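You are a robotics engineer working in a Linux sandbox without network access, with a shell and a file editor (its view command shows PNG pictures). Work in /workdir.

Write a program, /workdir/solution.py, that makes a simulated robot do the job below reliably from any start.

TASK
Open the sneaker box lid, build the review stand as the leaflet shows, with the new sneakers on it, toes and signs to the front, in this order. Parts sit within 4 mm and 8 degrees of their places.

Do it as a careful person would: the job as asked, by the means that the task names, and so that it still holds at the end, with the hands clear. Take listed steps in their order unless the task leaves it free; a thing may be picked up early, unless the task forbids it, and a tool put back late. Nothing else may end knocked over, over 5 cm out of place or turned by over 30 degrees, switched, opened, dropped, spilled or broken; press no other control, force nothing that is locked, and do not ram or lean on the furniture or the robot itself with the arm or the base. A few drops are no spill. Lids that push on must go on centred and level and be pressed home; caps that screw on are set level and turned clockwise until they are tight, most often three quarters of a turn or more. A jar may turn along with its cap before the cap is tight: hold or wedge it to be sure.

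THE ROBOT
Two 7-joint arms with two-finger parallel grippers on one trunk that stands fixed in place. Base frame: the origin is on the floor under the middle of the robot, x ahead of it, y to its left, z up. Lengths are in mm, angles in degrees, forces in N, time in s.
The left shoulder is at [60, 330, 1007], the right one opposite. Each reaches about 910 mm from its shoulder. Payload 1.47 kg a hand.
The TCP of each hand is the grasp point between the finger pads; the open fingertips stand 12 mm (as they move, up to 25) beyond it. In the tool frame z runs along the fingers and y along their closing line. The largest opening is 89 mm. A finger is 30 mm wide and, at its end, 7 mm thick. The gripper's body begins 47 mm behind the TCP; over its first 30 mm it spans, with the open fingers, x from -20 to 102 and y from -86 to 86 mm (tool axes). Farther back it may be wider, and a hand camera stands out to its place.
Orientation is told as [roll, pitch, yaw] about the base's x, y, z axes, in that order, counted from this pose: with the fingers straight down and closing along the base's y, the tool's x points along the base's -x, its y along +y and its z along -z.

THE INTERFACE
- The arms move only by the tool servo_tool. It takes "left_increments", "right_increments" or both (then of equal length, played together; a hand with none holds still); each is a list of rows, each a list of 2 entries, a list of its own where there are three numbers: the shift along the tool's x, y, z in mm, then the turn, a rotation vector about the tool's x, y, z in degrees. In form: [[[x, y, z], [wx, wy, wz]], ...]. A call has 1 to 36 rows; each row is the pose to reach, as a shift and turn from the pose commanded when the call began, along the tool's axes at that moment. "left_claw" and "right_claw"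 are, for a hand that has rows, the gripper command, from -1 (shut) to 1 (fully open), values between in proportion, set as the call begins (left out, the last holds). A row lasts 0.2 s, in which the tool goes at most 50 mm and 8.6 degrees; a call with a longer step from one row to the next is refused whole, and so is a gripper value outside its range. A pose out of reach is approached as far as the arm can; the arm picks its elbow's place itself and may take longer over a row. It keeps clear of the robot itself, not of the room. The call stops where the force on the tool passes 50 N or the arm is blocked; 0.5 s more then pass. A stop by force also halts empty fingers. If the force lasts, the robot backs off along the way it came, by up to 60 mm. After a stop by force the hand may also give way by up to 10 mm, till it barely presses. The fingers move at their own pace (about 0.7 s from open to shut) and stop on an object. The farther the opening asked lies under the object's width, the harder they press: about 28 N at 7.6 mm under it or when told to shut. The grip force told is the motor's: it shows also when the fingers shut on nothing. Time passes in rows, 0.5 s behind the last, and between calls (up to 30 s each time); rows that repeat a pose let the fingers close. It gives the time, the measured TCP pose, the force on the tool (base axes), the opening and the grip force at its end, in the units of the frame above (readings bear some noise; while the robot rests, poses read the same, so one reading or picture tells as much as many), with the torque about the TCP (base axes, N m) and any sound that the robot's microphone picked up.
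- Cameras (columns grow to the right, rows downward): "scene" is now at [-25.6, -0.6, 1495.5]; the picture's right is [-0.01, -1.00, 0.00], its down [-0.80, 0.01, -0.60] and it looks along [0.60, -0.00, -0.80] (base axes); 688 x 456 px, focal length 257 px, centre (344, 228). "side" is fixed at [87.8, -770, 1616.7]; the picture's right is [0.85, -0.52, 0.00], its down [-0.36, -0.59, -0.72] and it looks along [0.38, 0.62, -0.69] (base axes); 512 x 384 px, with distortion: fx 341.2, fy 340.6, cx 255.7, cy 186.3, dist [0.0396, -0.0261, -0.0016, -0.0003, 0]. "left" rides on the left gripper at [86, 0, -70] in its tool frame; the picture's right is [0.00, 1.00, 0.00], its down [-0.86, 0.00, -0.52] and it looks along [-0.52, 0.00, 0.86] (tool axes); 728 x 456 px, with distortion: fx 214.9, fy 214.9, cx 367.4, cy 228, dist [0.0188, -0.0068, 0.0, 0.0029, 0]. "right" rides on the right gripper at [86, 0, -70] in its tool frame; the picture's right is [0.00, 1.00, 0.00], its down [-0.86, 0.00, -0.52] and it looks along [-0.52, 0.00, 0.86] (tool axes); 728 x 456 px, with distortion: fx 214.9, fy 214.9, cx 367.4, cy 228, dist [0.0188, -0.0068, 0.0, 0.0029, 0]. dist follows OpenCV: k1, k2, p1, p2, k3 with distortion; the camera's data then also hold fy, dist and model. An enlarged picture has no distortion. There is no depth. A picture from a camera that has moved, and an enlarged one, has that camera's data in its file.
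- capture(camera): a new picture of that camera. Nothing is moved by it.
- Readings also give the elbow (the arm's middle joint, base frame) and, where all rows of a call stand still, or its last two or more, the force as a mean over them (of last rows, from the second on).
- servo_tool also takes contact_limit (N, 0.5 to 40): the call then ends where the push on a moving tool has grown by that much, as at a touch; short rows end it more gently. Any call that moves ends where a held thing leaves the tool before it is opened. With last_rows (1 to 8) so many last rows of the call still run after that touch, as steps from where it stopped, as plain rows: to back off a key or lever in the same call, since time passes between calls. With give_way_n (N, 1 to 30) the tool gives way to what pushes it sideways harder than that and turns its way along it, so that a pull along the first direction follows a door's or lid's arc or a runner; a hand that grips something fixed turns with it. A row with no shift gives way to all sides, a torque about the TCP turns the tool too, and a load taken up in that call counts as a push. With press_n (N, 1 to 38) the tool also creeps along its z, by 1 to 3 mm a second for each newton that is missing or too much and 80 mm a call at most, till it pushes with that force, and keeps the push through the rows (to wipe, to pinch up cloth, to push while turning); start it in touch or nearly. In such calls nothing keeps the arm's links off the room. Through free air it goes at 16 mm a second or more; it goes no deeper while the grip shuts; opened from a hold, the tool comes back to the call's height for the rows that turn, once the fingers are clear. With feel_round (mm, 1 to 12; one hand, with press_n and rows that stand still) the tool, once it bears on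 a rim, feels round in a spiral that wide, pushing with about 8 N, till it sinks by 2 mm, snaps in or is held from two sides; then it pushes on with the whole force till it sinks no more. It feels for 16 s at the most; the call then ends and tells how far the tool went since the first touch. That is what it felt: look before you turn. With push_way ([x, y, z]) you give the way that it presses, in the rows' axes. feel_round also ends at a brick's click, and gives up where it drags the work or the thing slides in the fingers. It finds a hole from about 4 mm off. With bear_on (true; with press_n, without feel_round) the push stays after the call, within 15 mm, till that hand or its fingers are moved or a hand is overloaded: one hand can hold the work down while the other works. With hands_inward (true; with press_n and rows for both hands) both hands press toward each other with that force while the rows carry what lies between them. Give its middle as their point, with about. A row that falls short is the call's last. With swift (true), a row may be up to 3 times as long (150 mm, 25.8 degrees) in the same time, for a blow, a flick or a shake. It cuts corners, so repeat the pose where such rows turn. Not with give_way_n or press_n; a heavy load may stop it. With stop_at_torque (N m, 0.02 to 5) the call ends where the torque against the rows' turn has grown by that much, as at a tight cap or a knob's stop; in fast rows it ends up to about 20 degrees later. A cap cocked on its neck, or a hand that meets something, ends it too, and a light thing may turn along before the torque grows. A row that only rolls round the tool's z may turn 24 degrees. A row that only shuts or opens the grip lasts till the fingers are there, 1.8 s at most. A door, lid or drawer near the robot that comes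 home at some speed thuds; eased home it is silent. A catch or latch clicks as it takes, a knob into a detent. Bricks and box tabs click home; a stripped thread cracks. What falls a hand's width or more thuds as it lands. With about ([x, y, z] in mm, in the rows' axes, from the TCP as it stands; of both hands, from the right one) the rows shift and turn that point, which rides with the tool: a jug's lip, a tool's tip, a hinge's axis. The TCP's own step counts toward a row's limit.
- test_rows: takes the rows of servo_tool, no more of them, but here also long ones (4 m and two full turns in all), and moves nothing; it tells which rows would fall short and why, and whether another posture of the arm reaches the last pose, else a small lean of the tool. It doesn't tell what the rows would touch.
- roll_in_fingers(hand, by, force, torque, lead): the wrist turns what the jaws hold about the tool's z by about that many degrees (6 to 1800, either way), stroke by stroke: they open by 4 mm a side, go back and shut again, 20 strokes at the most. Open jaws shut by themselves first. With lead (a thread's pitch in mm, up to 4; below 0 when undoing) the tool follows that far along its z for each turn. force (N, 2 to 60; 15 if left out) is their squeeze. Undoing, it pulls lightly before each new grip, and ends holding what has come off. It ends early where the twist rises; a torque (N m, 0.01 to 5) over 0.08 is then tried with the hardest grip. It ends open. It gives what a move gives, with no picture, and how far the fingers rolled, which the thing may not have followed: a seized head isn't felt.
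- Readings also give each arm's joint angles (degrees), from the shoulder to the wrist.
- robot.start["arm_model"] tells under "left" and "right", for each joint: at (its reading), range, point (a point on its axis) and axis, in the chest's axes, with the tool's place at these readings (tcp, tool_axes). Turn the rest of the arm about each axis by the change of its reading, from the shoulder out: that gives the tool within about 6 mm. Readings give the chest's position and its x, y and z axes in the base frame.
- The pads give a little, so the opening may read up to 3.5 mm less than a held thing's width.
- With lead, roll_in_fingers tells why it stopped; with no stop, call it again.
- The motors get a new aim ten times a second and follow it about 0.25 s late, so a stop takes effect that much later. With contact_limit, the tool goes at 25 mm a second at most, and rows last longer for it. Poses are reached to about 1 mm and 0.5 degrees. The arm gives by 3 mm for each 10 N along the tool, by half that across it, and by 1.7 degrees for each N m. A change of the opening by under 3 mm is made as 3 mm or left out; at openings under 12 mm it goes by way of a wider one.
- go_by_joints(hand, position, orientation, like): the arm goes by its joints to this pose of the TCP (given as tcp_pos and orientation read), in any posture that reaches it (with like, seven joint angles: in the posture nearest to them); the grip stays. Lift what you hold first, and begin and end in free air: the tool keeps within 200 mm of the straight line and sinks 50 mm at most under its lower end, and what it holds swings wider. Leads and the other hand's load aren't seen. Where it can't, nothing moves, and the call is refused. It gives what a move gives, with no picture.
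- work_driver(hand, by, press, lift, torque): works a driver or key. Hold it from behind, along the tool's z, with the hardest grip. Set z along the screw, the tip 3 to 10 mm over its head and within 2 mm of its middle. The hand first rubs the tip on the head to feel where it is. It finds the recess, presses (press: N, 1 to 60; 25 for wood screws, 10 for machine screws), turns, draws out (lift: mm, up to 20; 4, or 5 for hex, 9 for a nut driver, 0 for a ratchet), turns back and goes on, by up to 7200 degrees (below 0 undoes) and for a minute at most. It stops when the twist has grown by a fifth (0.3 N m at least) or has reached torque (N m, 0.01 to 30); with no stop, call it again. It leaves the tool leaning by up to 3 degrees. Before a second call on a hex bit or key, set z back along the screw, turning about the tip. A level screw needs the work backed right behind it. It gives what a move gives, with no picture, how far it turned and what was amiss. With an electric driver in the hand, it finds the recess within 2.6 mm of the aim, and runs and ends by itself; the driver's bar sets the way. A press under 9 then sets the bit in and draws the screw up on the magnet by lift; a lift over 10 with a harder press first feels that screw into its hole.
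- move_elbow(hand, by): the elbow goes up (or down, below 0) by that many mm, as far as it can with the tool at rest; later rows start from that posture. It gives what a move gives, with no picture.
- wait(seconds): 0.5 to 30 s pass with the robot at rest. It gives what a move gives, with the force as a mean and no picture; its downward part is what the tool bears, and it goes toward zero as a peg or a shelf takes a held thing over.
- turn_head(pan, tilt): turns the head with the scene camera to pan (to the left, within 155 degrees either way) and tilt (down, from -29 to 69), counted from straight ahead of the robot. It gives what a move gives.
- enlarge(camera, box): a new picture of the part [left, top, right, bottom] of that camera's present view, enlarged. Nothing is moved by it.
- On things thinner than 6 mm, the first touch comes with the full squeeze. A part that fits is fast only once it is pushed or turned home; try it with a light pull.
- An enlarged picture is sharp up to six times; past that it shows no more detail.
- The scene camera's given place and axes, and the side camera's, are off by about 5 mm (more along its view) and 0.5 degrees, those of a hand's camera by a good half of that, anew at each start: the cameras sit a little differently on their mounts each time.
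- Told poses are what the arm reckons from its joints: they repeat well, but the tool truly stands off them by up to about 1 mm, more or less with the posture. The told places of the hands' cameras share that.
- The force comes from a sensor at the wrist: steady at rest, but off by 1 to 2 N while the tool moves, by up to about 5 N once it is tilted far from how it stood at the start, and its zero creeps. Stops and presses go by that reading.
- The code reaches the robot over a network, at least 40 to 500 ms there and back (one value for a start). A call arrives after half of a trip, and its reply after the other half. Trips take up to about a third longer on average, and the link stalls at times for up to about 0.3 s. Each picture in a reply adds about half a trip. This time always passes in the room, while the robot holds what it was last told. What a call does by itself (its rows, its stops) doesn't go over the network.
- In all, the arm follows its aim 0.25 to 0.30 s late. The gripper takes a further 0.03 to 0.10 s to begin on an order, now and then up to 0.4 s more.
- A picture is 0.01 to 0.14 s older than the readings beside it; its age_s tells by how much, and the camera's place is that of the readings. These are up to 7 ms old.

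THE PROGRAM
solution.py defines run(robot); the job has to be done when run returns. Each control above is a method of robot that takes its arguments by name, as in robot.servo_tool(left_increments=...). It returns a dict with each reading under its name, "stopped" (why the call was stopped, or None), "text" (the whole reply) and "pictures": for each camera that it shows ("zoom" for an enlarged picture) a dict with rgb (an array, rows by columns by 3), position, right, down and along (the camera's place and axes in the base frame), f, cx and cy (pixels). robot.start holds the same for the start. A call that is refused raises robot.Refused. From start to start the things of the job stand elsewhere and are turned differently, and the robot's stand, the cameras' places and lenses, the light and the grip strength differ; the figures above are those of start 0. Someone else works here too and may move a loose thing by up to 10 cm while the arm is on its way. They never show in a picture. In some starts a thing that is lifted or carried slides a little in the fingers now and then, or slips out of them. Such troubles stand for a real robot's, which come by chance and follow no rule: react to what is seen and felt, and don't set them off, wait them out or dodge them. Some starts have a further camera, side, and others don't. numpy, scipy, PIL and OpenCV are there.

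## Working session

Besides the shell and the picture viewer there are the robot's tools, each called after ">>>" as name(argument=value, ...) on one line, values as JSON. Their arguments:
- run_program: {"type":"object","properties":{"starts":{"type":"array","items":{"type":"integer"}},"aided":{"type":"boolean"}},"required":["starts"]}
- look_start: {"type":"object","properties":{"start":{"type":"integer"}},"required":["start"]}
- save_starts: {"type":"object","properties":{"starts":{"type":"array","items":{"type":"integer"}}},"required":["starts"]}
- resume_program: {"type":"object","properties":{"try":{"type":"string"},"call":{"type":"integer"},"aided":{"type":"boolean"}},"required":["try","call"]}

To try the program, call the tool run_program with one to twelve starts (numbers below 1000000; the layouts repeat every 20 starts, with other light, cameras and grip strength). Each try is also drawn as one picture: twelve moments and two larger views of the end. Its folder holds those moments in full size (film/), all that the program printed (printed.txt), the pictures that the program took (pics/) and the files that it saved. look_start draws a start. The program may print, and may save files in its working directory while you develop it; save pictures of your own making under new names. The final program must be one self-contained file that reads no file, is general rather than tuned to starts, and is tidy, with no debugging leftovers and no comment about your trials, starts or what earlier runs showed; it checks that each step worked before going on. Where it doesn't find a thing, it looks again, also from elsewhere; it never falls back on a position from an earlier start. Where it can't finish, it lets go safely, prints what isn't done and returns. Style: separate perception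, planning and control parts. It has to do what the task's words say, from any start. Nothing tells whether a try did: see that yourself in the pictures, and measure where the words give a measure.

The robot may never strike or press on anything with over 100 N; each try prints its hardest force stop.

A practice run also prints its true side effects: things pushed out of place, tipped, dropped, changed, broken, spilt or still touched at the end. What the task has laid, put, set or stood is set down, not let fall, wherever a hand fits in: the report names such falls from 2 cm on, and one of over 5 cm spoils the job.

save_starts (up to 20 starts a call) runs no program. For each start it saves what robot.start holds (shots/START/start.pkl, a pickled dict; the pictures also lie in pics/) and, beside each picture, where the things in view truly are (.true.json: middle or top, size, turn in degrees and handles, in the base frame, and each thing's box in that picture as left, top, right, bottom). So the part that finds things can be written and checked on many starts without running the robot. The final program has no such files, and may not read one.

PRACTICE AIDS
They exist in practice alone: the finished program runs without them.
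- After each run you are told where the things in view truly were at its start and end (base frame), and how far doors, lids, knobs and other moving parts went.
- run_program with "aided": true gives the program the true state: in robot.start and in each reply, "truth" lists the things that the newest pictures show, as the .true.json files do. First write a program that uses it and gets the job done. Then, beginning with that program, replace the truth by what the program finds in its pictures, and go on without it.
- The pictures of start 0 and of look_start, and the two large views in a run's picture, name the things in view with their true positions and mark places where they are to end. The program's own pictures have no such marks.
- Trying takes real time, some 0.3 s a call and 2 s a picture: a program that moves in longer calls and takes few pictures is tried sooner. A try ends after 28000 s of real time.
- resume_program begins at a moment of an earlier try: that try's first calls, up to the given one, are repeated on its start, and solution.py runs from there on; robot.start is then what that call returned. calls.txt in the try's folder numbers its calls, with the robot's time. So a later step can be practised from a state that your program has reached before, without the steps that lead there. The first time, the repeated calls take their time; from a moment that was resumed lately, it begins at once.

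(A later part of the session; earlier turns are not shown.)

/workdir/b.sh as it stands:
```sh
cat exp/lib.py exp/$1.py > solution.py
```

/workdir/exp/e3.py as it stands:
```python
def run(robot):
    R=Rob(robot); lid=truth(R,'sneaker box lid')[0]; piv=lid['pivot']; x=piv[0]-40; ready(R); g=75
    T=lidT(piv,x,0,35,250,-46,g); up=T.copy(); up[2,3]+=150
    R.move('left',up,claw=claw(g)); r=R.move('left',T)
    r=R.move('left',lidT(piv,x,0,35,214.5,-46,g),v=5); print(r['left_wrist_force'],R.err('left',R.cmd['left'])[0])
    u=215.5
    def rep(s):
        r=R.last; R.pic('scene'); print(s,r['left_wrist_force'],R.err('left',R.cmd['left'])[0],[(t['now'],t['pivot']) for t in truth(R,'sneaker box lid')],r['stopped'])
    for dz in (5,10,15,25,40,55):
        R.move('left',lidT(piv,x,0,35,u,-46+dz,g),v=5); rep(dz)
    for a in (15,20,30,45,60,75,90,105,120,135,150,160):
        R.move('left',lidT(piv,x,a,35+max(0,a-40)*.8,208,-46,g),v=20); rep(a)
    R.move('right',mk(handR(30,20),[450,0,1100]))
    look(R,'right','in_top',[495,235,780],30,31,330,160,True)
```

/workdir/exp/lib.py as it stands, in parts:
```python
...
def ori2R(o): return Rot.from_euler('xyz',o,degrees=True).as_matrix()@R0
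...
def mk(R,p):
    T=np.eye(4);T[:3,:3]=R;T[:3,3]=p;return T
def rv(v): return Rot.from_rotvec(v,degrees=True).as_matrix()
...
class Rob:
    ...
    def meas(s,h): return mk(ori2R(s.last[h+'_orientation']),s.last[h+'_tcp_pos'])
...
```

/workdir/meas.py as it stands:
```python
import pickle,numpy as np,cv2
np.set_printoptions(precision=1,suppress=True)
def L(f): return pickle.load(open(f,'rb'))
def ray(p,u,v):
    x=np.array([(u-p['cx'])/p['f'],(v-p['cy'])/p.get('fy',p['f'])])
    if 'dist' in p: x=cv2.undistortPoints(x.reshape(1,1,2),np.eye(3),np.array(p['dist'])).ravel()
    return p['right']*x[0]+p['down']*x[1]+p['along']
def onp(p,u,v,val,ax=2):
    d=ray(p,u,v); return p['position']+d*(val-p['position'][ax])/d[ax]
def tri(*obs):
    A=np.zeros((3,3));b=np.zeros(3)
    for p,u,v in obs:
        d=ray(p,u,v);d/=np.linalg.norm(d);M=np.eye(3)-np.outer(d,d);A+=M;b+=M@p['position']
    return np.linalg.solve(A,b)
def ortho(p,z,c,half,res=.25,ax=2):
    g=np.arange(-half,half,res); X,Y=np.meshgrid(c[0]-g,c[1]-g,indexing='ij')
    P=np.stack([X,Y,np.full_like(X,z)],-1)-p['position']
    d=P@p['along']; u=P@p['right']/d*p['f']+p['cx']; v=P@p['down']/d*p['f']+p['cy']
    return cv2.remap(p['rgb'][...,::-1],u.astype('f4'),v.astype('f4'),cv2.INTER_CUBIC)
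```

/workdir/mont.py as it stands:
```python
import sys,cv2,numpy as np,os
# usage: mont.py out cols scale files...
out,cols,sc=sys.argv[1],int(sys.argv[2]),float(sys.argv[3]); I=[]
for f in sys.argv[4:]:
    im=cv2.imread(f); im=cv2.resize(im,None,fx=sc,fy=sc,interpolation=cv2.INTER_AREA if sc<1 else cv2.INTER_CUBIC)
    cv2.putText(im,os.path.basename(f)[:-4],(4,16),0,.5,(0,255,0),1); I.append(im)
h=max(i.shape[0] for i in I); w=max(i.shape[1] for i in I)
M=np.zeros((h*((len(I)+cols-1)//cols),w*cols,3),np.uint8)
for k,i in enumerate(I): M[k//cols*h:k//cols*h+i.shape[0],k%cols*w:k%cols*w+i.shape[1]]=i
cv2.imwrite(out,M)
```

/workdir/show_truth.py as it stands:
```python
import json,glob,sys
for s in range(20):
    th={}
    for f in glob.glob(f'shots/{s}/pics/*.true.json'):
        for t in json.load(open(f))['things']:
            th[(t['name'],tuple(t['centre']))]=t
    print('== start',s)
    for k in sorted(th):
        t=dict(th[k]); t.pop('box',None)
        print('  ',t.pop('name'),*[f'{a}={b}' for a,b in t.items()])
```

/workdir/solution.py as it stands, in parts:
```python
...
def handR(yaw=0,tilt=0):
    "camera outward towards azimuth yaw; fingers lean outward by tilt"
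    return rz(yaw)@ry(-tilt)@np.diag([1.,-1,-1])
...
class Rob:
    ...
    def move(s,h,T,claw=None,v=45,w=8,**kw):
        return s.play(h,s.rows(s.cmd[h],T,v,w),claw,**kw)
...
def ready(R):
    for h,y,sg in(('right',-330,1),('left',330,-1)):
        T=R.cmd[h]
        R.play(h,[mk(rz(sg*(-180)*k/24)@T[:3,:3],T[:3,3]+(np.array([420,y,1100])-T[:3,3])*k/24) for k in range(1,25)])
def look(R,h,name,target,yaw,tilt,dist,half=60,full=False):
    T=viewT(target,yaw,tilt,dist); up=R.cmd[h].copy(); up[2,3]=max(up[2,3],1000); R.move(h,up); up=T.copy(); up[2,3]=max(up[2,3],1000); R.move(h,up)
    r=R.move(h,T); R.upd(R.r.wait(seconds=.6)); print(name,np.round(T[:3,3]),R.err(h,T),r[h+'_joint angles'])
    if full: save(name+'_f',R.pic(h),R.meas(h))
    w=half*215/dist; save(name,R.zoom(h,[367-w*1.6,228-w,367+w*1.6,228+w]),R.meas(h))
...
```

View /workdir/pics/m1.png

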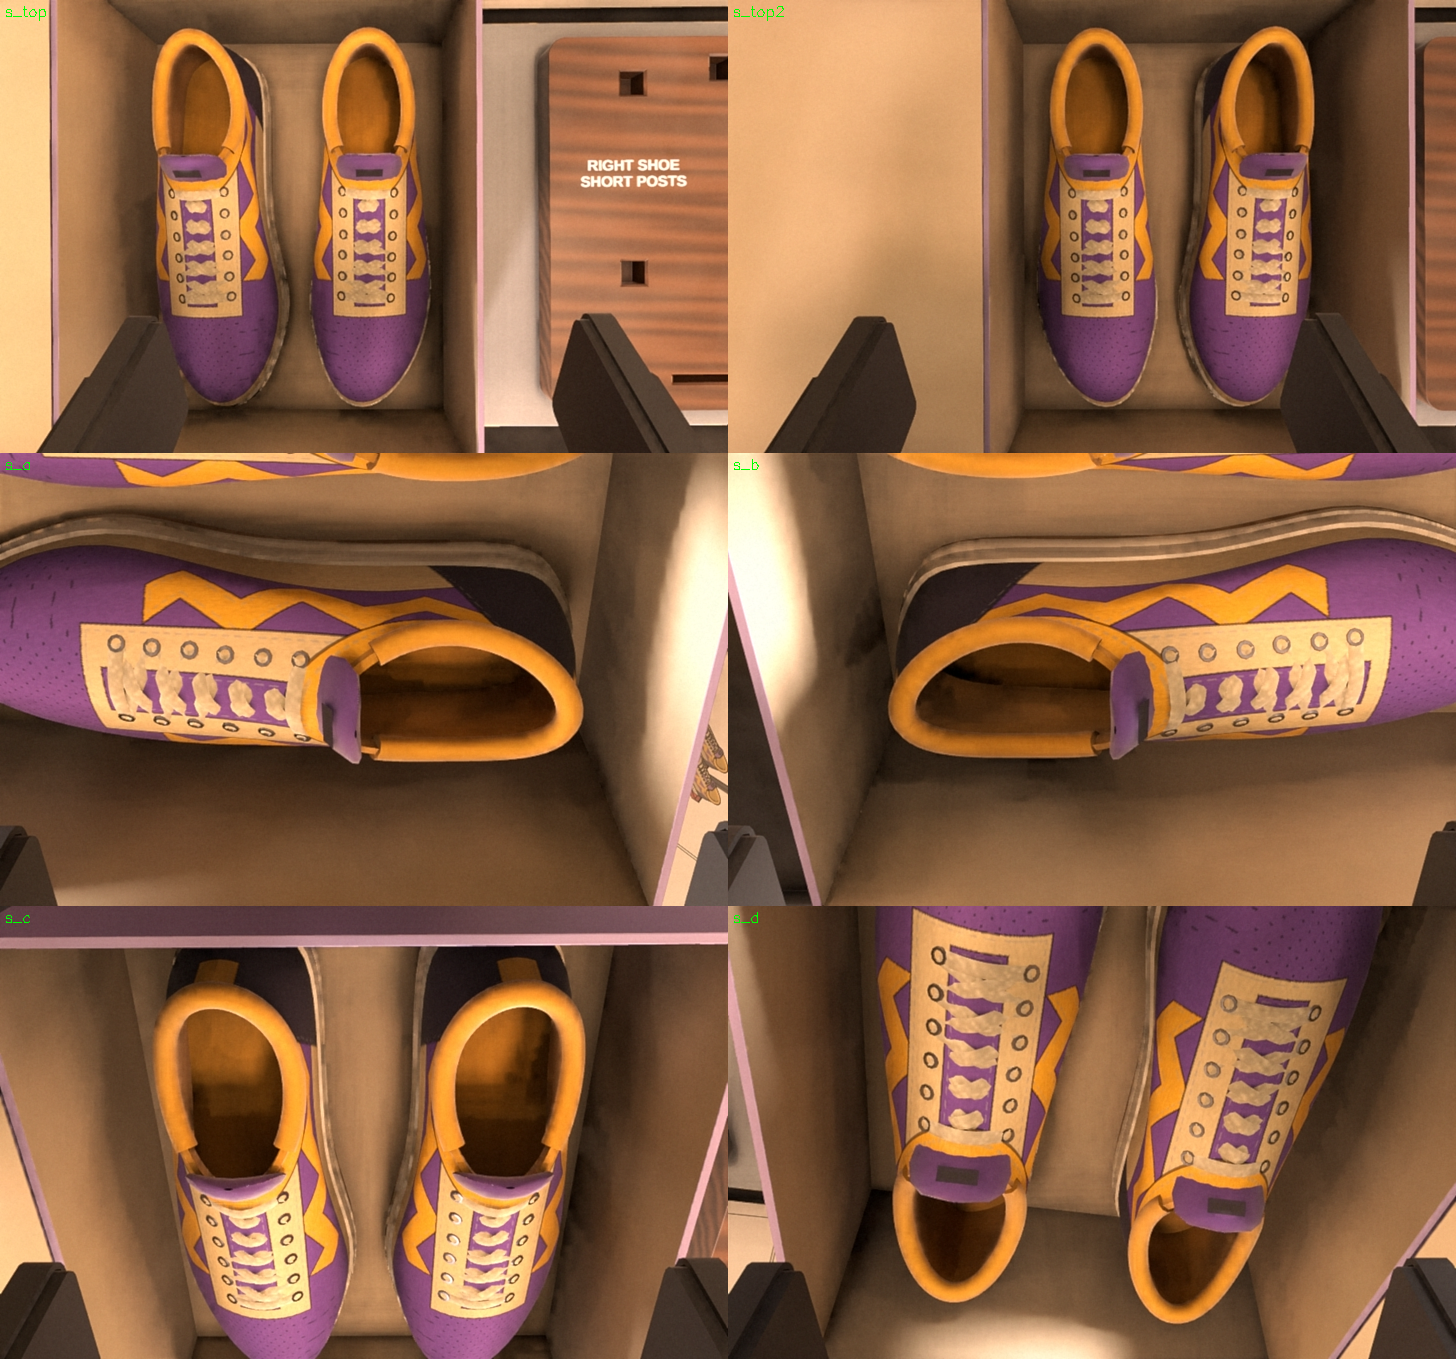

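View /workdir/pics/m2.png

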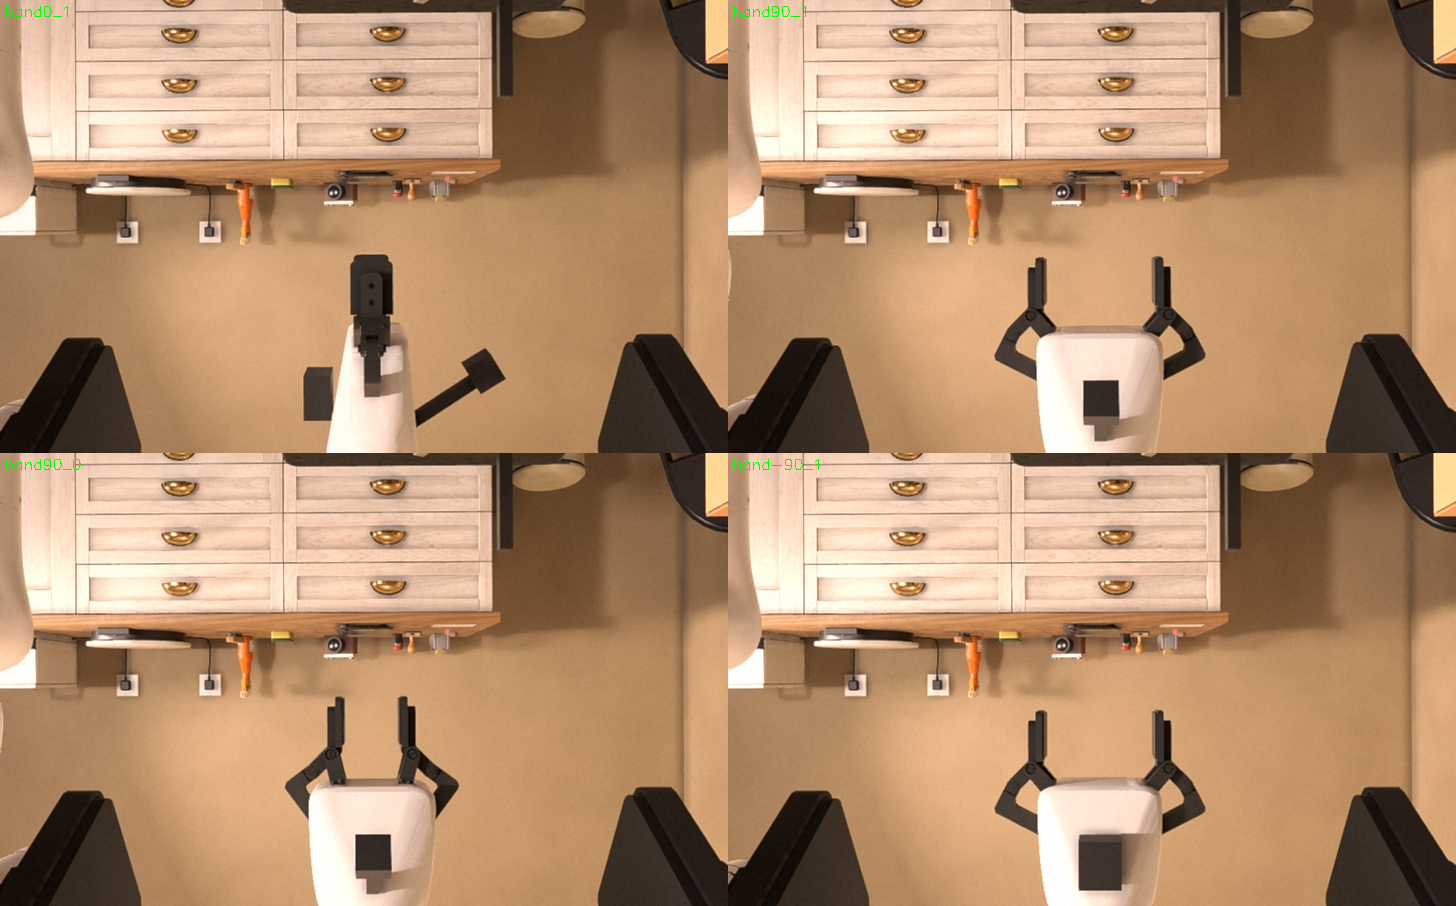

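```bash
cd /workdir; python3 -c "
from meas import *
D='runs/007_start2/'
def tool(p,u,v,ax,val):
    T=p['extra']; o=T[:3,:3].T@(p['position']-T[:3,3]); d=T[:3,:3].T@ray(p,u,v); return o+d*(val-o[ax])/d[ax]
p=L(D+'hand0_1.pkl')
for n,uv,y in [('tipL',(351,256),48),('tipR',(393,256),48),('padend',(351,312),48),('bodyL',(347,326),40),('bodyR',(402,326),40),('bodyL2',(327,450),35),('bodyR2',(416,450),35),('blk',(304,370),15),('blk',(304,420),15),('cam',(486,348),13),('cam',(505,378),13),('cam',(482,394),13),('cam',(463,364),13),('br',(417,420),5)]:
    print(n,tool(p,*uv,1,y*np.sign((p['extra'][:3,:3].T@(p['position']-p['extra'][:3,3]))[1])))
for f,pts in (('hand90_1',[(318,258),(307,260),(300,268),(300,310),(296,316),(267,358),(308,380),(318,305),(326,330),(309,345),(314,450),(424,258),(477,358)]),('hand90_0',[(344,244),(334,246),(327,256),(322,300),(286,333),(308,366),(398,244),(459,333),(344,326)])):
  p=L(D+f+'.pkl'); print(f,[tool(p,*uv,0,0)[1:].round(0).tolist() for uv in pts])
a,b,c=[L(D+n+'.pkl') for n in('s_top','s_top2','s_a')]
for n,o in dict(heel=[(369,28),(550,27)],tongueL=[(338,153),(513,152)],tongueR=[(400,153),(579,153)],e1=[(345,192),(515,192)],e1r=[(396,192),(566,192)],e6=[(345,297),(501,297)],e6r=[(394,297),(550,297)],pL=[(335,316),(487,316)],pR=[(405,316),(558,316)],toe=[(373,406),(510,406)],colL=[(323,115),(493,115)],colR=[(415,115),(586,115)]).items(): print(n,tri((a,*o[0]),(b,*o[1]))-[495,185,719])
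"
```

```text
tipL [-12.4 -48.   15.8]
tipR [ 19.1 -48.   15.7]
padend [-12.5 -48.  -26.1]
bodyL [-15.8 -40.  -37.9]
bodyR [ 26.1 -40.  -38. ]
bodyL2 [ -31.6  -35.  -134.2]
bodyR2 [  36.9  -35.  -134.4]
blk [-51.2 -15.  -77.3]
blk [ -51.3  -15.  -117.4]
cam [ 95.2 -13.  -60.4]
cam [110.5 -13.  -84.6]
cam [ 91.9 -13.  -97.4]
cam [ 76.7 -13.  -73.2]
br [  40.2   -5.  -120.8]
hand90_1 [[-41.0, 12.0], [-50.0, 10.0], [-56.0, 4.0], [-56.0, -31.0], [-59.0, -36.0], [-83.0, -71.0], [-50.0, -89.0], [-41.0, -27.0], [-35.0, -48.0], [-49.0, -60.0], [-45.0, -147.0], [47.0, 11.0], [90.0, -72.0]]
hand90_0 [[-19.0, 23.0], [-28.0, 22.0], [-34.0, 14.0], [-38.0, -23.0], [-68.0, -50.0], [-50.0, -78.0], [25.0, 23.0], [76.0, -51.0], [-20.0, -45.0]]
heel [113.8  -0.5  86.1]
tongueL [44.7 17.6 76.8]
tongueR [ 43.4 -18.2  83.1]
e1 [22.3 13.9 68.4]
e1r [ 22.3 -16.7  68.4]
e6 [-44.4  15.2  42.1]
e6r [-44.5 -16.8  42.1]
pL [-58.4  22.3  33.7]
pR [-58.  -24.5  35.9]
toe [-131.9   -3.5   -2.2]
colL [68.5 27.1 68.4]
colR [ 68.1 -28.   70.1]
```

```bash
cd /workdir
python3 -c "
import sys; sys.path.insert(0,'exp')
from lib import *
import glob
np.set_printoptions(precision=4,suppress=True)
for s in range(0,20,3):
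    d=pickle.load(open(f'shots/{s}/start.pkl','rb'))
    for h in('left','right'):
        T=mk(ori2R(d[h+'_orientation']),d[h+'_tcp_pos']);p=d['pictures'][h]
        C=np.linalg.inv(T)@mk(np.c_[p['right'],p['down'],p['along']],p['position']); print(s,h,C[:3,3].round(1),C[:3,2],C[:3,0])
for f in sorted(glob.glob('runs/004_start2/*_[ab].pkl')):
    p=pickle.load(open(f,'rb'));C=np.linalg.inv(p['extra'])@mk(np.c_[p['right'],p['down'],p['along']],p['position']); print(C[:3,3].round(1),C[:3,2],C[:3,0],p['f'],p['cx'],p['cy'])
m=d['arm_model']['right']
P=np.array(m['point']);A=np.array(m['axis']);q=np.array(m['at'])
for q4 in (-3,10,20,25,30,35,40,45,50,60,150,160,170,181):
    W=P[3]+rv(A[3]*(q4-q[3]))@(P[4]-P[3]); print(q4,round(np.linalg.norm(W-P[0]),1),end='; ')
"
```

```text
0 left [ 86.7   0.4 -69.4] [-0.5182 -0.0005  0.8553] [-0.0012  1.     -0.0002]
0 right [ 86.2   0.5 -69.9] [-0.5181 -0.0001  0.8553] [-0.0012  1.     -0.0006]
3 left [ 86.9   0.1 -69.2] [-0.5163 -0.0005  0.8563] [-0.0004  1.      0.0004]
3 right [ 86.1   0.5 -70.2] [-0.5164 -0.001   0.8564] [0.0003 1.     0.0012]
6 left [ 86.8   0.3 -68.9] [-0.5176  0.0003  0.8556] [ 0.0004  1.     -0.0001]
6 right [ 86.    0.4 -70.4] [-0.5185  0.0012  0.8551] [ 0.0014  1.     -0.0004]
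9 left [ 86.   -0.1 -69.2] [-0.5181 -0.0015  0.8554] [-0.0019  1.      0.0006]
9 right [ 86.5  -0.1 -70.3] [-0.5172 -0.0012  0.8558] [-0.0021  1.      0.0001]
12 left [ 86.7   0.4 -69.5] [-0.5175 -0.0013  0.8557] [-0.0017  1.      0.0005]
12 right [ 85.9   0.4 -70.4] [-0.5168 -0.0014  0.8561] [-0.0013  1.      0.0008]
15 left [ 85.7   0.  -69. ] [-0.5183  0.0019  0.8552] [ 0.0004  1.     -0.002 ]
15 right [ 86.2  -0.3 -70.3] [-0.5187 -0.0002  0.855 ] [-0.0011  1.     -0.0003]
18 left [ 86.   -0.6 -69. ] [-0.518   0.0007  0.8553] [ 0.0009  1.     -0.0002]
18 right [ 86.8  -0.2 -70.1] [-0.518   0.0012  0.8554] [ 0.0008  1.     -0.0009]
[ 86.3   0.3 -70.2] [-0.516   0.0003  0.8566] [0.0009 1.     0.0001] 1652.4 371.5 230.4
[ 86.    0.1 -70.1] [-0.5169 -0.0002  0.856 ] [-0.0003  1.      0.    ] 1498.2 371.1 230.0
[ 86.   -0.4 -69.9] [-0.5176 -0.0005  0.8557] [0.0006 1.     0.001 ] 1498.2 371.1 230.0
[ 85.7   0.1 -70.2] [-0.5176  0.0018  0.8557] [ 0.0007  1.     -0.0016] 1410.8 370.6 229.8
[ 85.7  -0.2 -70.2] [-0.5181  0.0007  0.8553] [0.0013 1.     0.0001] 1410.8 370.6 229.8
[ 85.8   0.7 -70. ] [-0.5173  0.0001  0.8558] [-0.0002  1.     -0.0002] 1498.2 371.1 230.0
[ 86.1  -0.2 -70.1] [-0.5185  0.0004  0.8551] [0.0012 1.     0.0003] 1498.2 371.1 230.0
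-3 632.3; 10 644.7; 20 648.5; 25 648.6; 30 647.5; 35 645.2; 40 641.6; 45 636.8; 50 630.8; 60 615.3; 150 293.0; 160 242.5; 170 190.8; 181 134.0; 
```

```bash
cd /workdir; cat > src/a_geometry.py <<'E'
"""Open a sneaker box, build the review stand of the leaflet and put the sneakers on it.

Parts of this file: geometry, models of the things, perception, planning, control, the job.
Lengths are in mm and angles in degrees; a pose is a 4 x 4 matrix in the robot's base frame.
"""
import itertools

import cv2
import numpy as np
from scipy.spatial import ConvexHull
from scipy.spatial.transform import Rotation

# ======================================================================================
# Geometry
# ======================================================================================

EX, EY, EZ = np.eye(3)


def turn(vector):
    """Rotation matrix of a rotation vector."""
    return cv2.Rodrigues(np.radians(np.asarray(vector, float)))[0]


def turn_vector(matrix):
    return Rotation.from_matrix(matrix[:3, :3]).as_rotvec(degrees=True)


def rx(angle):
    return turn([angle, 0, 0])


def ry(angle):
    return turn([0, angle, 0])


def rz(angle):
    return turn([0, 0, angle])


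def pose(position=(0, 0, 0), rotation=None):
    result = np.eye(4)
    result[:3, 3] = position
    if rotation is not None:
        result[:3, :3] = rotation
    return result


def inverse(frame):
    return pose(-frame[:3, :3].T @ frame[:3, 3], frame[:3, :3].T)


def apply(frame, points):
    return np.asarray(points, float) @ frame[:3, :3].T + frame[:3, 3]


def shifted(frame, shift):
    return pose(frame[:3, 3] + shift, frame[:3, :3])


def turned(frame, rotation, about):
    """The pose after a rotation, given in base axes, about a point."""
    return pose(about + rotation @ (frame[:3, 3] - about), rotation @ frame[:3, :3])


def apart(first, second):
    """Distance and angle between two poses."""
    cosine = (np.sum(first[:3, :3] * second[:3, :3]) - 1) / 2
    return np.linalg.norm(first[:3, 3] - second[:3, 3]), np.degrees(np.arccos(np.clip(cosine, -1, 1)))


def between(first, second, share):
    twist = turn_vector(first[:3, :3].T @ second[:3, :3])
    return pose(first[:3, 3] + share * (second[:3, 3] - first[:3, 3]), first[:3, :3] @ turn(share * twist))


def wrap(angle):
    return (angle + 180) % 360 - 180


def heading(frame):
    return np.degrees(np.arctan2(frame[1, 0], frame[0, 0]))


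def lean(frame):
    return np.degrees(np.arccos(np.clip(frame[2, 2], -1, 1)))


def unit(vectors):
    vectors = np.asarray(vectors, float)
    return vectors / np.maximum(np.linalg.norm(vectors, axis=-1, keepdims=True), 1e-9)


def grid(*axes):
    return np.stack(np.meshgrid(*axes, indexing="ij"), -1).reshape(-1, len(axes)).astype(float)


def along(corners, step, closed=False):
    """Points and directions at even steps along a line of straight pieces."""
    corners = np.asarray(corners, float)
    ends = np.roll(corners, -1, axis=0) if closed else corners[1:]
    points, ways = [], []
    for start, end in zip(corners, ends):
        count = max(1, round(np.linalg.norm(end - start) / step))
        points.append(start + np.outer((np.arange(count) + 0.5) / count, end - start))
        ways.append(np.tile(unit(end - start), (count, 1)))
    return np.vstack(points), np.vstack(ways)


class Solid:
    """A convex body, given by its corners."""

    def __init__(self, corners):
        self.corners = np.asarray(corners, float)
        planes = ConvexHull(self.corners).equations
        planes = planes[np.unique(planes.round(4) + 0.0, axis=0, return_index=True)[1]]
        self.normals, self.offsets = planes[:, :3], planes[:, 3]

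    def distance(self, points):
        """Below zero inside; outside never more than the true distance."""
        return (points @ self.normals.T + self.offsets).max(-1)

    def blocks(self, eye, points, margin):
        """Which points the body, grown by the margin, hides from the eye."""
        start = self.normals @ eye + self.offsets - margin
        slope = (points - eye) @ self.normals.T
        slope[np.abs(slope) < 1e-9] = 1e-9
        crossing = -start / slope
        enters = np.where(slope < 0, crossing, 0).max(1)
        leaves = np.where(slope > 0, crossing, 1).min(1)
        return np.maximum(enters, 0) < np.minimum(leaves, 1)

    def edges(self):
        on_face = np.abs(self.corners @ self.normals.T + self.offsets) < 1e-3
        pairs = itertools.combinations(range(len(self.corners)), 2)
        return [self.corners[[i, j]] for i, j in pairs if (on_face[i] & on_face[j]).sum() >= 2]


def block(xs, ys, zs):
    return Solid(grid(xs, ys, zs))


def stack(*layers):
    """A solid through centred rectangles, each given as half x, half y and height."""
    return Solid(np.vstack([grid((-x, x), (-y, y), (z,)) for x, y, z in layers]))


def rectangle(x, y, half_x, half_y, z):
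    return [(x + i * half_x, y + j * half_y, z) for i, j in ((1, 1), (-1, 1), (-1, -1), (1, -1))]


def rounded(half_x, half_y, radius, z):
    return [(i * (half_x - radius) + radius * np.cos(a), j * (half_y - radius) + radius * np.sin(a), z)
            for k, (i, j) in enumerate(((1, 1), (-1, 1), (-1, -1), (1, -1)))
            for a in np.radians(90 * k + np.array([0, 30, 60, 90]))]


class Shape:
    """Solids, and the lines that a picture shows of them, as points with directions."""

    def __init__(self, solids, step=3.0, lines=None):
        self.solids = solids
        self.corners = np.vstack([solid.corners for solid in solids])
        self.middle = (self.corners.min(0) + self.corners.max(0)) / 2
        self.radius = np.linalg.norm(self.corners - self.middle, axis=1).max()
        samples = self.own_edges(step) if lines is None else [along(line, step, True) for line in lines]
        self.points, self.ways = (np.vstack(column) for column in zip(*samples))

    def own_edges(self, step):
        """The solids' edges, without seams that lie inside the shape or flat on it."""
        ring = np.radians(np.arange(7.5, 360, 15))
        samples = []
        for ends in (ends for solid in self.solids for ends in solid.edges()):
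            if np.linalg.norm(ends[1] - ends[0]) < 4:
                continue
            points, ways = along(ends, step)
            across = np.linalg.svd(ways[:1])[2][1:]
            probes = points[:, None] + 0.3 * np.c_[np.cos(ring), np.sin(ring)] @ across
            inside = (self.distance(probes) < 0).sum(1)
            keep = (np.abs(inside - 12) > 1) & (inside < 22)
            samples.append((points[keep], ways[keep]))
        return samples

    def distance(self, points):
        return np.min([solid.distance(points) for solid in self.solids], axis=0)

    def blocks(self, eye, points, margin):
        return np.any([solid.blocks(eye, points, margin) for solid in self.solids], axis=0)

    def seen_from(self, eye):
        return ~self.blocks(eye, self.points, -0.25)
E
cat > src/c_vision.py <<'E'


# ======================================================================================
# Perception: pictures, and the fit of a shape to their edges
# ======================================================================================

class View:
    """An undistorted picture with the place of its camera."""

    def __init__(self, picture, camera=None, mounts=None):
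        self.camera, self.mounts = camera, mounts or {}
        self.rgb = picture["rgb"]
        self.focal, self.centre = picture["f"], np.array([picture["cx"], picture["cy"]])
        self.size = np.array(self.rgb.shape[1::-1])
        axes = Rotation.from_matrix(np.c_[picture["right"], picture["down"], picture["along"]]).as_matrix()
        self.told = pose(picture["position"], axes)
        self.level = cv2.GaussianBlur(np.log(self.rgb.astype(np.float32) + 20), (0, 0), 0.9)
        self.own = []
        self.cache = {}

    @property
    def frame(self):
        return self.told @ self.mounts.get(self.camera, np.eye(4))

    @property
    def eye(self):
        return self.frame[:3, 3]

    def project(self, points):
        frame = self.frame
        local = (points - frame[:3, 3]) @ frame[:3, :3]
        return self.centre + self.focal * local[..., :2] / np.maximum(local[..., 2:], 1.0)

    def on_level(self, pixels, height):
        rays = np.c_[(np.asarray(pixels, float) - self.centre) / self.focal, np.ones(len(pixels))]
        rays = rays @ self.frame[:3, :3].T
        return self.eye + rays * ((height - self.eye[2]) / np.minimum(rays[:, 2], -1e-3))[:, None]

    def scale(self, point):
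        """Pixels to a millimetre at this point."""
        return self.focal / max((point - self.eye) @ self.frame[:3, 2], 1.0)

    def shows(self, points, screens=(), margin=1.0):
        """Which points lie in the picture and are hidden neither by the screens nor by the robot."""
        pixels = self.project(points)
        shown = np.all((pixels > 3) & (pixels < self.size - 4), axis=-1)
        for shape, frame in itertools.chain(screens, self.own):
            if shown.any():
                back = inverse(frame)
                shown[shown] = ~shape.blocks(apply(back, self.eye), apply(back, points[shown]), margin)
        return shown

    def read(self, image, pixels):
        pixels = np.asarray(pixels, np.float32)
        return cv2.remap(image, pixels[..., 0], pixels[..., 1], cv2.INTER_LINEAR, borderMode=cv2.BORDER_REPLICATE)


class Trace:
    """The edges that one view shows near the lines of a shape."""

    FAINT = 0.012

    def __init__(self, view, shape, frame, screens, reach):
        self.view = view
        chosen = np.flatnonzero(shape.seen_from(apply(inverse(frame), view.eye)))
        points = apply(frame, shape.points[chosen])
        ways = view.project(points + shape.ways[chosen] @ frame[:3, :3].T) - view.project(points)
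        self.scale = view.scale(apply(frame, shape.middle))
        keep = view.shows(points, screens) & (np.linalg.norm(ways, axis=1) > 0.25 * self.scale)
        self.points, self.pixels, ways = shape.points[chosen[keep]], view.project(points[keep]), unit(ways[keep])
        self.normals = ways[:, ::-1] * [1, -1]
        self.offsets = self.strengths = np.zeros((0, 1))
        if keep.any():
            self.find_edges(ways, int(min(reach * self.scale + 4, 70)))

    def find_edges(self, ways, span):
        steps = np.arange(-span - 2, span + 3)
        lines = self.pixels[:, None] + steps[None, :, None] * self.normals[:, None]
        spread = np.clip(0.6 * self.scale, 1, 2.5)
        rows = [self.view.read(self.view.level, lines + k * spread * ways[:, None]) for k in (-2, -1, 0, 1, 2)]
        profile = np.mean(rows, axis=0)
        across = np.linalg.norm(profile[:, 2:] - profile[:, :-2], axis=-1) / 2
        lengthwise = np.linalg.norm(rows[3] - rows[1], axis=-1)[:, 2:-2] / (2 * spread)
        before, here, after = across[:, :-2], across[:, 1:-1], across[:, 2:]
        peak = (here > before) & (here >= after) & (here > 1.5 * lengthwise)
        self.offsets = steps[2:-2] + np.clip((before - after) / np.minimum(2 * (before + after - 2 * here), -1e-9), -1, 1)
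        self.strengths = np.where(peak, here ** 3 / (here ** 3 + self.FAINT ** 3), 0)

    def pull(self, frame, width):
        """For each point: how far off the edge lies, in pixels, and how sure that is."""
        now = np.sum((self.view.project(apply(frame, self.points)) - self.pixels) * self.normals, axis=1)
        misses = self.offsets - now[:, None]
        votes = self.strengths * np.exp(-0.5 * (misses / max(width * self.scale, 0.7)) ** 2)
        total = votes.sum(1)
        return (votes * misses).sum(1) / (total + 1e-9), np.minimum(total, 1)

    def slopes(self, frame, pivot):
        """How the points move along their normals with the shape's pose and with the camera's mount."""
        camera = self.view.frame
        points = apply(frame, self.points)
        local = (points - camera[:3, 3]) @ camera[:3, :3]
        depth = -np.sum(self.normals * local[:, :2], axis=1) / local[:, 2]
        by_local = np.c_[self.normals, depth] * self.view.focal / local[:, 2:]
        by_point = by_local @ camera[:3, :3].T
        return (np.c_[by_point, np.radians(np.cross(points - pivot, by_point))],
                -np.c_[by_local, np.radians(np.cross(local, by_local))])


class Fit:
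    """A pose, the share of the shape's lines that the pictures bear out, and on how many points that rests."""

    def __init__(self, frame, score, count):
        self.frame, self.score, self.count = frame, score, count


FREE = (30, 30, 30, 30, 30, 30)
FLAT = (30, 30, 1e-3, 1e-3, 1e-3, 30)
MOUNT_SPREAD = {"left": (2.5, 0.3), "right": (2.5, 0.3), "scene": (6.0, 0.6)}


def fit_shape(views, shape, frame, screens=(), spread=FLAT, reach=5.0, calibrate=()):
    """Moves a shape until its lines lie on the pictures' edges.

    spread tells how far each coordinate of the pose may stray; the cameras named in calibrate
    have their mounts fitted along with it.
    """
    names = list(calibrate)
    stiffness = np.concatenate([spread] + [np.repeat(MOUNT_SPREAD[name], 3) for name in names]) ** -2.0
    moved = np.zeros(len(stiffness))
    mounts = views[0].mounts
    for stage in (reach, max(reach / 2.5, 1.0), 0.8):
        traces = [trace for trace in (Trace(view, shape, frame, screens, 2 * stage) for view in views)
                  if len(trace.points)]
        for width in stage * np.array([0.9, 0.9, 0.7, 0.7, 0.55, 0.55, 0.4, 0.4]):
            pivot = apply(frame, shape.middle)
            matrix, vector = np.diag(stiffness), -stiffness * moved
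            for trace in traces:
                misses, weights = trace.pull(frame, width)
                by_pose, by_mount = trace.slopes(frame, pivot)
                slopes = np.hstack([by_pose] + [by_mount * (name == trace.view.camera) for name in names])
                weights = weights * min(1.0, 40 / len(weights)) / (0.5 * trace.scale + 0.3) ** 2
                matrix += slopes.T @ (slopes * weights[:, None])
                vector += slopes.T @ (weights * misses)
            step = np.linalg.solve(matrix, vector)
            moved += step
            frame = shifted(turned(frame, turn(step[3:6]), pivot), step[:3])
            for name, change in zip(names, step[6:].reshape(-1, 6)):
                mounts[name] = mounts.get(name, np.eye(4)) @ pose(change[:3], turn(change[3:]))
    support = np.concatenate([trace.pull(frame, 0.7)[1] for trace in traces] + [np.zeros(0)])
    return Fit(frame, support.sum() / (len(support) + 5), len(support))
E
cat > dev.py <<'E'
import glob,pickle,json
SRC=''.join(open(f).read() for f in sorted(glob.glob('/workdir/src/*.py')))
exec(compile(SRC,'/workdir/solution.py','exec'))
np.set_printoptions(precision=2,suppress=True,linewidth=150)
def L(f): return pickle.load(open(f,'rb'))
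def draw(view,items,sc=1,gain=None):
    im=view.rgb[...,::-1].copy()
    if gain: im=cv2.convertScaleAbs(im,alpha=gain)
    im=cv2.resize(im,None,fx=sc,fy=sc,interpolation=cv2.INTER_CUBIC)
    for k,(sh,fr) in enumerate(items):
        P=apply(fr,sh.points[sh.seen_from(apply(inverse(fr),view.eye))])
        for u,v in (view.project(P)+.5)*sc-.5:
            if abs(u)<5000 and abs(v)<5000: cv2.circle(im,(int(u*16),int(v*16)),14,[(0,255,0),(255,255,0),(255,0,255)][k%3],-1,cv2.LINE_AA,4)
    return im
def sheet(ims,cols,out='/workdir/pics/m1.png',sc=1):
    h=max(i.shape[0] for i in ims); w=max(i.shape[1] for i in ims)
    M=np.zeros((h*((len(ims)+cols-1)//cols),w*cols,3),np.uint8)
    for k,i in enumerate(ims): M[k//cols*h:k//cols*h+i.shape[0],k%cols*w:k%cols*w+i.shape[1]]=i
    cv2.imwrite(out,cv2.resize(M,None,fx=sc,fy=sc,interpolation=cv2.INTER_AREA))
E
cat > exp/e5.py <<'E'
def run(robot):
    R=Rob(robot); ready(R); B=[495,-60,740]
    for i,(y,t,d) in enumerate([(0,31,330),(80,10,330),(-60,15,330),(30,0,330),(150,0,330)]):
        look(R,'right',f'cal{i}',B,y,t,d,170)
    for i,(x,y) in enumerate([(100,60),(100,-60),(-35,60),(-35,-60),(-108,0)]):
        look(R,'right',f'h{i}',[495+x,-60+y,740],0,31,220,45)
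    # leaflet
    look(R,'right','leaf0',[690,-130,770],0,75,260,70,True)
    look(R,'right','leaf1',[690,-20,770],0,75,260,70)
    look(R,'right','leaf2',[720,-60,830],0,75,260,70)
    look(R,'right','leaf3',[720,-160,830],0,75,260,70)
    look(R,'right','leaf4',[740,-60,860],90,0,400,200)
    look(R,'right','leaf5',[740,-60,860],0,45,400,250)
    look(R,'right','post0',[517,-549,741],0,0,230,35)
    look(R,'right','post1',[517,-549,741],0,31,230,35)
    look(R,'right','heel3',[481,-285,730],170,-35,260,45)
    look(R,'right','heel4',[692,-410,729],-10,-30,260,45)
    R.move('right',mk(handR(0,0),[420,-330,1100]))
    look(R,'right','all0',[560,-400,716],0,31,480,260)
    look(R,'right','all1',[500,-60,716],0,31,480,260)
E
sh b.sh e5
```

```text
(no output)
```

>>> run_program(starts=[2], aided=true)

```text
start 2: the program ran to its end; ended at 168 s after 114 calls; force stops 1, the hardest at 50 N; side effects: none; picture: runs/008_start2/film.png
truly, at the start (base frame, mm): sneaker box lid middle [495.0, 221.0, 831.0], turned to -0.0 degrees (shut 0.0, open 165.0); stand base middle [495.0, -60.0, 728.0], turned -90.0 degrees; short stand post middle [615.0, -231.0, 741.0], turned 180.0 degrees; short stand post middle [517.0, -549.0, 741.0], turned -25.0 degrees; heel rest middle [481.0, -285.0, 735.0], turned -90.0 degrees; toe rest middle [390.0, -290.0, 732.0], turned -90.0 degrees; long stand post middle [613.0, -340.0, 761.0], turned -90.0 degrees; long stand post middle [613.0, -390.0, 761.0], turned -90.0 degrees; heel rest middle [692.0, -410.0, 729.0], turned -76.0 degrees; toe rest middle [419.0, -512.0, 732.0], turned -31.0 degrees; sign mast middle [613.0, -490.0, 811.0], turned -90.0 degrees; title sign middle [551.0, -325.0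, 749.0], turned -90.0 degrees; score plate middle [547.0, -485.0, 738.0], turned -90.0 degrees
truly, at the end (base frame, mm): sneaker box lid middle [495.0, 221.0, 831.0], turned to -0.0 degrees (shut 0.0, open 165.0); stand base middle [495.0, -60.0, 728.0], turned -90.0 degrees; short stand post middle [615.0, -231.0, 741.0], turned 180.0 degrees; short stand post middle [517.0, -549.0, 741.0], turned -25.0 degrees; heel rest middle [481.0, -285.0, 735.0], turned -90.0 degrees; toe rest middle [390.0, -290.0, 732.0], turned -90.0 degrees; long stand post middle [613.0, -340.0, 761.0], turned -90.0 degrees; long stand post middle [613.0, -390.0, 761.0], turned -90.0 degrees; heel rest middle [692.0, -410.0, 729.0], turned -76.0 degrees; toe rest middle [428.0, -516.0, 732.0], turned -39.0 degrees; sign mast middle [613.0, -490.0, 811.0], turned -90.0 degrees; title sign middle [551.0, -325.0, 749.0], turned -90.0 degrees; score plate middle [547.0, -485.0, 738.0], turned -90.0 degrees; sneaker box middle [495.0, 235.0, 775.0], turned -90.0 degrees; gray work board middle [495.0, -100.0, 722.0], turned -90.0 degrees; stand leaflet middle [753.0, -20.0, 843.0], turned -90.0 degrees
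truly, parts that move: sneaker box lid turns from 0 (shut) to 165 (open) degrees: -0 at the start, -0 to -0 on the way, -0 at the end; shoe box lid turns from 0 (shut) to 165 (open) degrees: -0 at the start, -0 to -0 on the way, -0 at the end
] (array([-0.1,  0.3, -0.1]), array([ 0.09, -0.05,  0.  ])) [21.8, 2.5, 19.3, 116.7, -0.9, 60.8, -108.5]
h0 [558.   0. 856.] (array([-0.7,  0.1, -0.3]), array([0.17, 0.  , 0.2 ])) [27.0, 21.1, 9.3, 116.9, -54.0, 25.3, 81.1]
h1 [ 558. -120.  856.] (array([-0.4,  0.1, -0.5]), array([0.17, 0.  , 0.1 ])) [16.4, 11.8, 4.9, 131.4, -57.5, 13.5, 74.6]
h2 [423.   0. 856.] (array([ 0.1, -0.1, -0.9]), array([0.17, 0.  , 0.2 ])) [18.7, 6.3, 28.0, 136.3, -60.7, 28.5, 98.1]
h3 [ 423. -120.  856.] (array([-0. , -0.1,  0. ]), array([-0. ,  0.1,  0. ])) [-0.2, -9.4, 30.1, 154.1, -57.0, 12.5, 84.4]
h4 [350. -60. 856.] (array([0.1, 0.5, 0. ]), array([-0.09,  0.1 ,  0.05])) [5.4, -15.4, 43.6, 156.6, -42.8, 18.8, 88.7]
leaf0 [ 555. -130.  856.] (array([-0.2, -0.1, -0.1]), array([ 0.1 ,  0.1 , -0.01])) [-70.2, -99.5, 100.6, 148.6, -11.7, -42.7, 111.3]
leaf1 [555. -20. 856.] (array([-0.,  0.,  0.]), array([0.1 , 0.1 , 0.09])) [-64.2, -93.2, 97.2, 134.9, -26.2, -22.7, 120.7]
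leaf2 [585. -60. 916.] (array([ 0.1,  0.1, -0.1]), array([ 0.1 ,  0.1 , -0.01])) [-71.5, -88.0, 90.3, 136.9, -28.3, -31.0, 113.1]
leaf3 [ 585. -160.  916.] (array([-0. ,  0.9,  0.6]), array([ 0.1 ,  0.1 , -0.01])) [-80.6, -91.3, 91.4, 147.0, -18.4, -49.6, 103.8]
leaf4 [ 740.   61. 1132.] (array([-37.4, -52.8, -32.8]), array([ 14.25, -13.89, -18.18])) [-141.5, -49.8, 141.7, 32.6, 35.1, 83.9, -52.8]
leaf5 [ 633.  -60. 1138.] (array([-64.5,  -9.1, -86.3]), array([ 14.3 , -13.89, -18.14])) [-56.7, -50.8, 84.0, 129.9, 38.9, 12.3, 37.1]
STOP stopped in row 2 (right hand): the force on the tool passed its limit at 50 N (the readings are from after the stop); the commanded pose is now the measured one
post0 [ 550. -549.  868.] (array([-150.5,   86.6, -109.1]), array([ 14.18, -14.06, -18.27])) [-11.1, 6.1, -11.6, 152.9, 60.9, 20.7, -61.6]
post1 [ 480. -549.  867.] (array([-0.6,  0.6,  0.7]), array([-0. , -0.1, -0.2])) [-0.3, -0.7, -26.6, 144.0, 58.5, 15.5, -81.0]
heel3 [ 356. -263.  827.] (array([-0.4, -0.2,  0.3]), array([ 0.03, -0.31, -0.04])) [32.1, -29.5, -26.3, 174.7, -99.9, 21.4, -71.2]
heel4 [ 809. -431.  837.] (array([-315.3,  117.6,  154.3]), array([   5.53,   -1.08, -125.6 ])) [98.8, -115.7, -52.7, 138.9, -86.7, 99.8, -175.2]
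all0 [ 524. -400. 1092.] (array([-26.2, 164.9, -30.9]), array([  26.06,    7.69, -129.14])) [143.4, -80.6, -50.0, 93.7, -74.8, 138.4, -162.3]
all1 [ 464.  -60. 1092.] (array([  89.9, -211.6,  -23.9]), array([  26.06,    7.69, -129.14])) [148.1, -81.8, -47.0, 82.0, -89.2, 143.2, -175.5]
```

```bash
cd /workdir; cat > t1.py <<'E'
from dev import *
D='runs/008_start2/'
def base(hx=100,hy=62.5,mx=110,fx=-35,sx=-108,r=15):
    lines=[rounded(130,120,r,24)]
    for x,y in [(hx,hy),(hx,-hy),(mx,0),(fx,hy),(fx,-hy)]: lines+=[rectangle(x,y,10,10,24)]
    lines+=[rectangle(sx,0,4.4,37,24)]
    return Shape([Solid(rounded(130,120,r,0)+rounded(130,120,r,24))],4,lines)
M={}
V=[View(L(D+f'cal{i}.pkl'),'right',M) for i in range(5)]
B=base(); F=pose((495,-60,716))
for k in range(2):
    f=fit_shape(V,B,F,spread=(1e-3,)*6,reach=8 if k==0 else 3,calibrate=['right']); print(f.score,M['right'][:3,3],turn_vector(M['right']))
pickle.dump(M,open('pics/M2.pkl','wb'))
H=[View(L(D+f'h{i}.pkl'),'right',M) for i in range(5)]
sheet([draw(v,[(B,F)],gain=1.6) for v in V[:2]+H[:1]+H[2:]],2)
E
python3 t1.py
```

```text
Traceback (most recent call last):
  File "/workdir/t1.py", line 12, in <module>
    f=fit_shape(V,B,F,spread=(1e-3,)*6,reach=8 if k==0 else 3,calibrate=['right']); print(f.score,M['right'][:3,3],turn_vector(M['right']))
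                                                                                                  ~^^^^^^^^^
KeyError: 'right'
```

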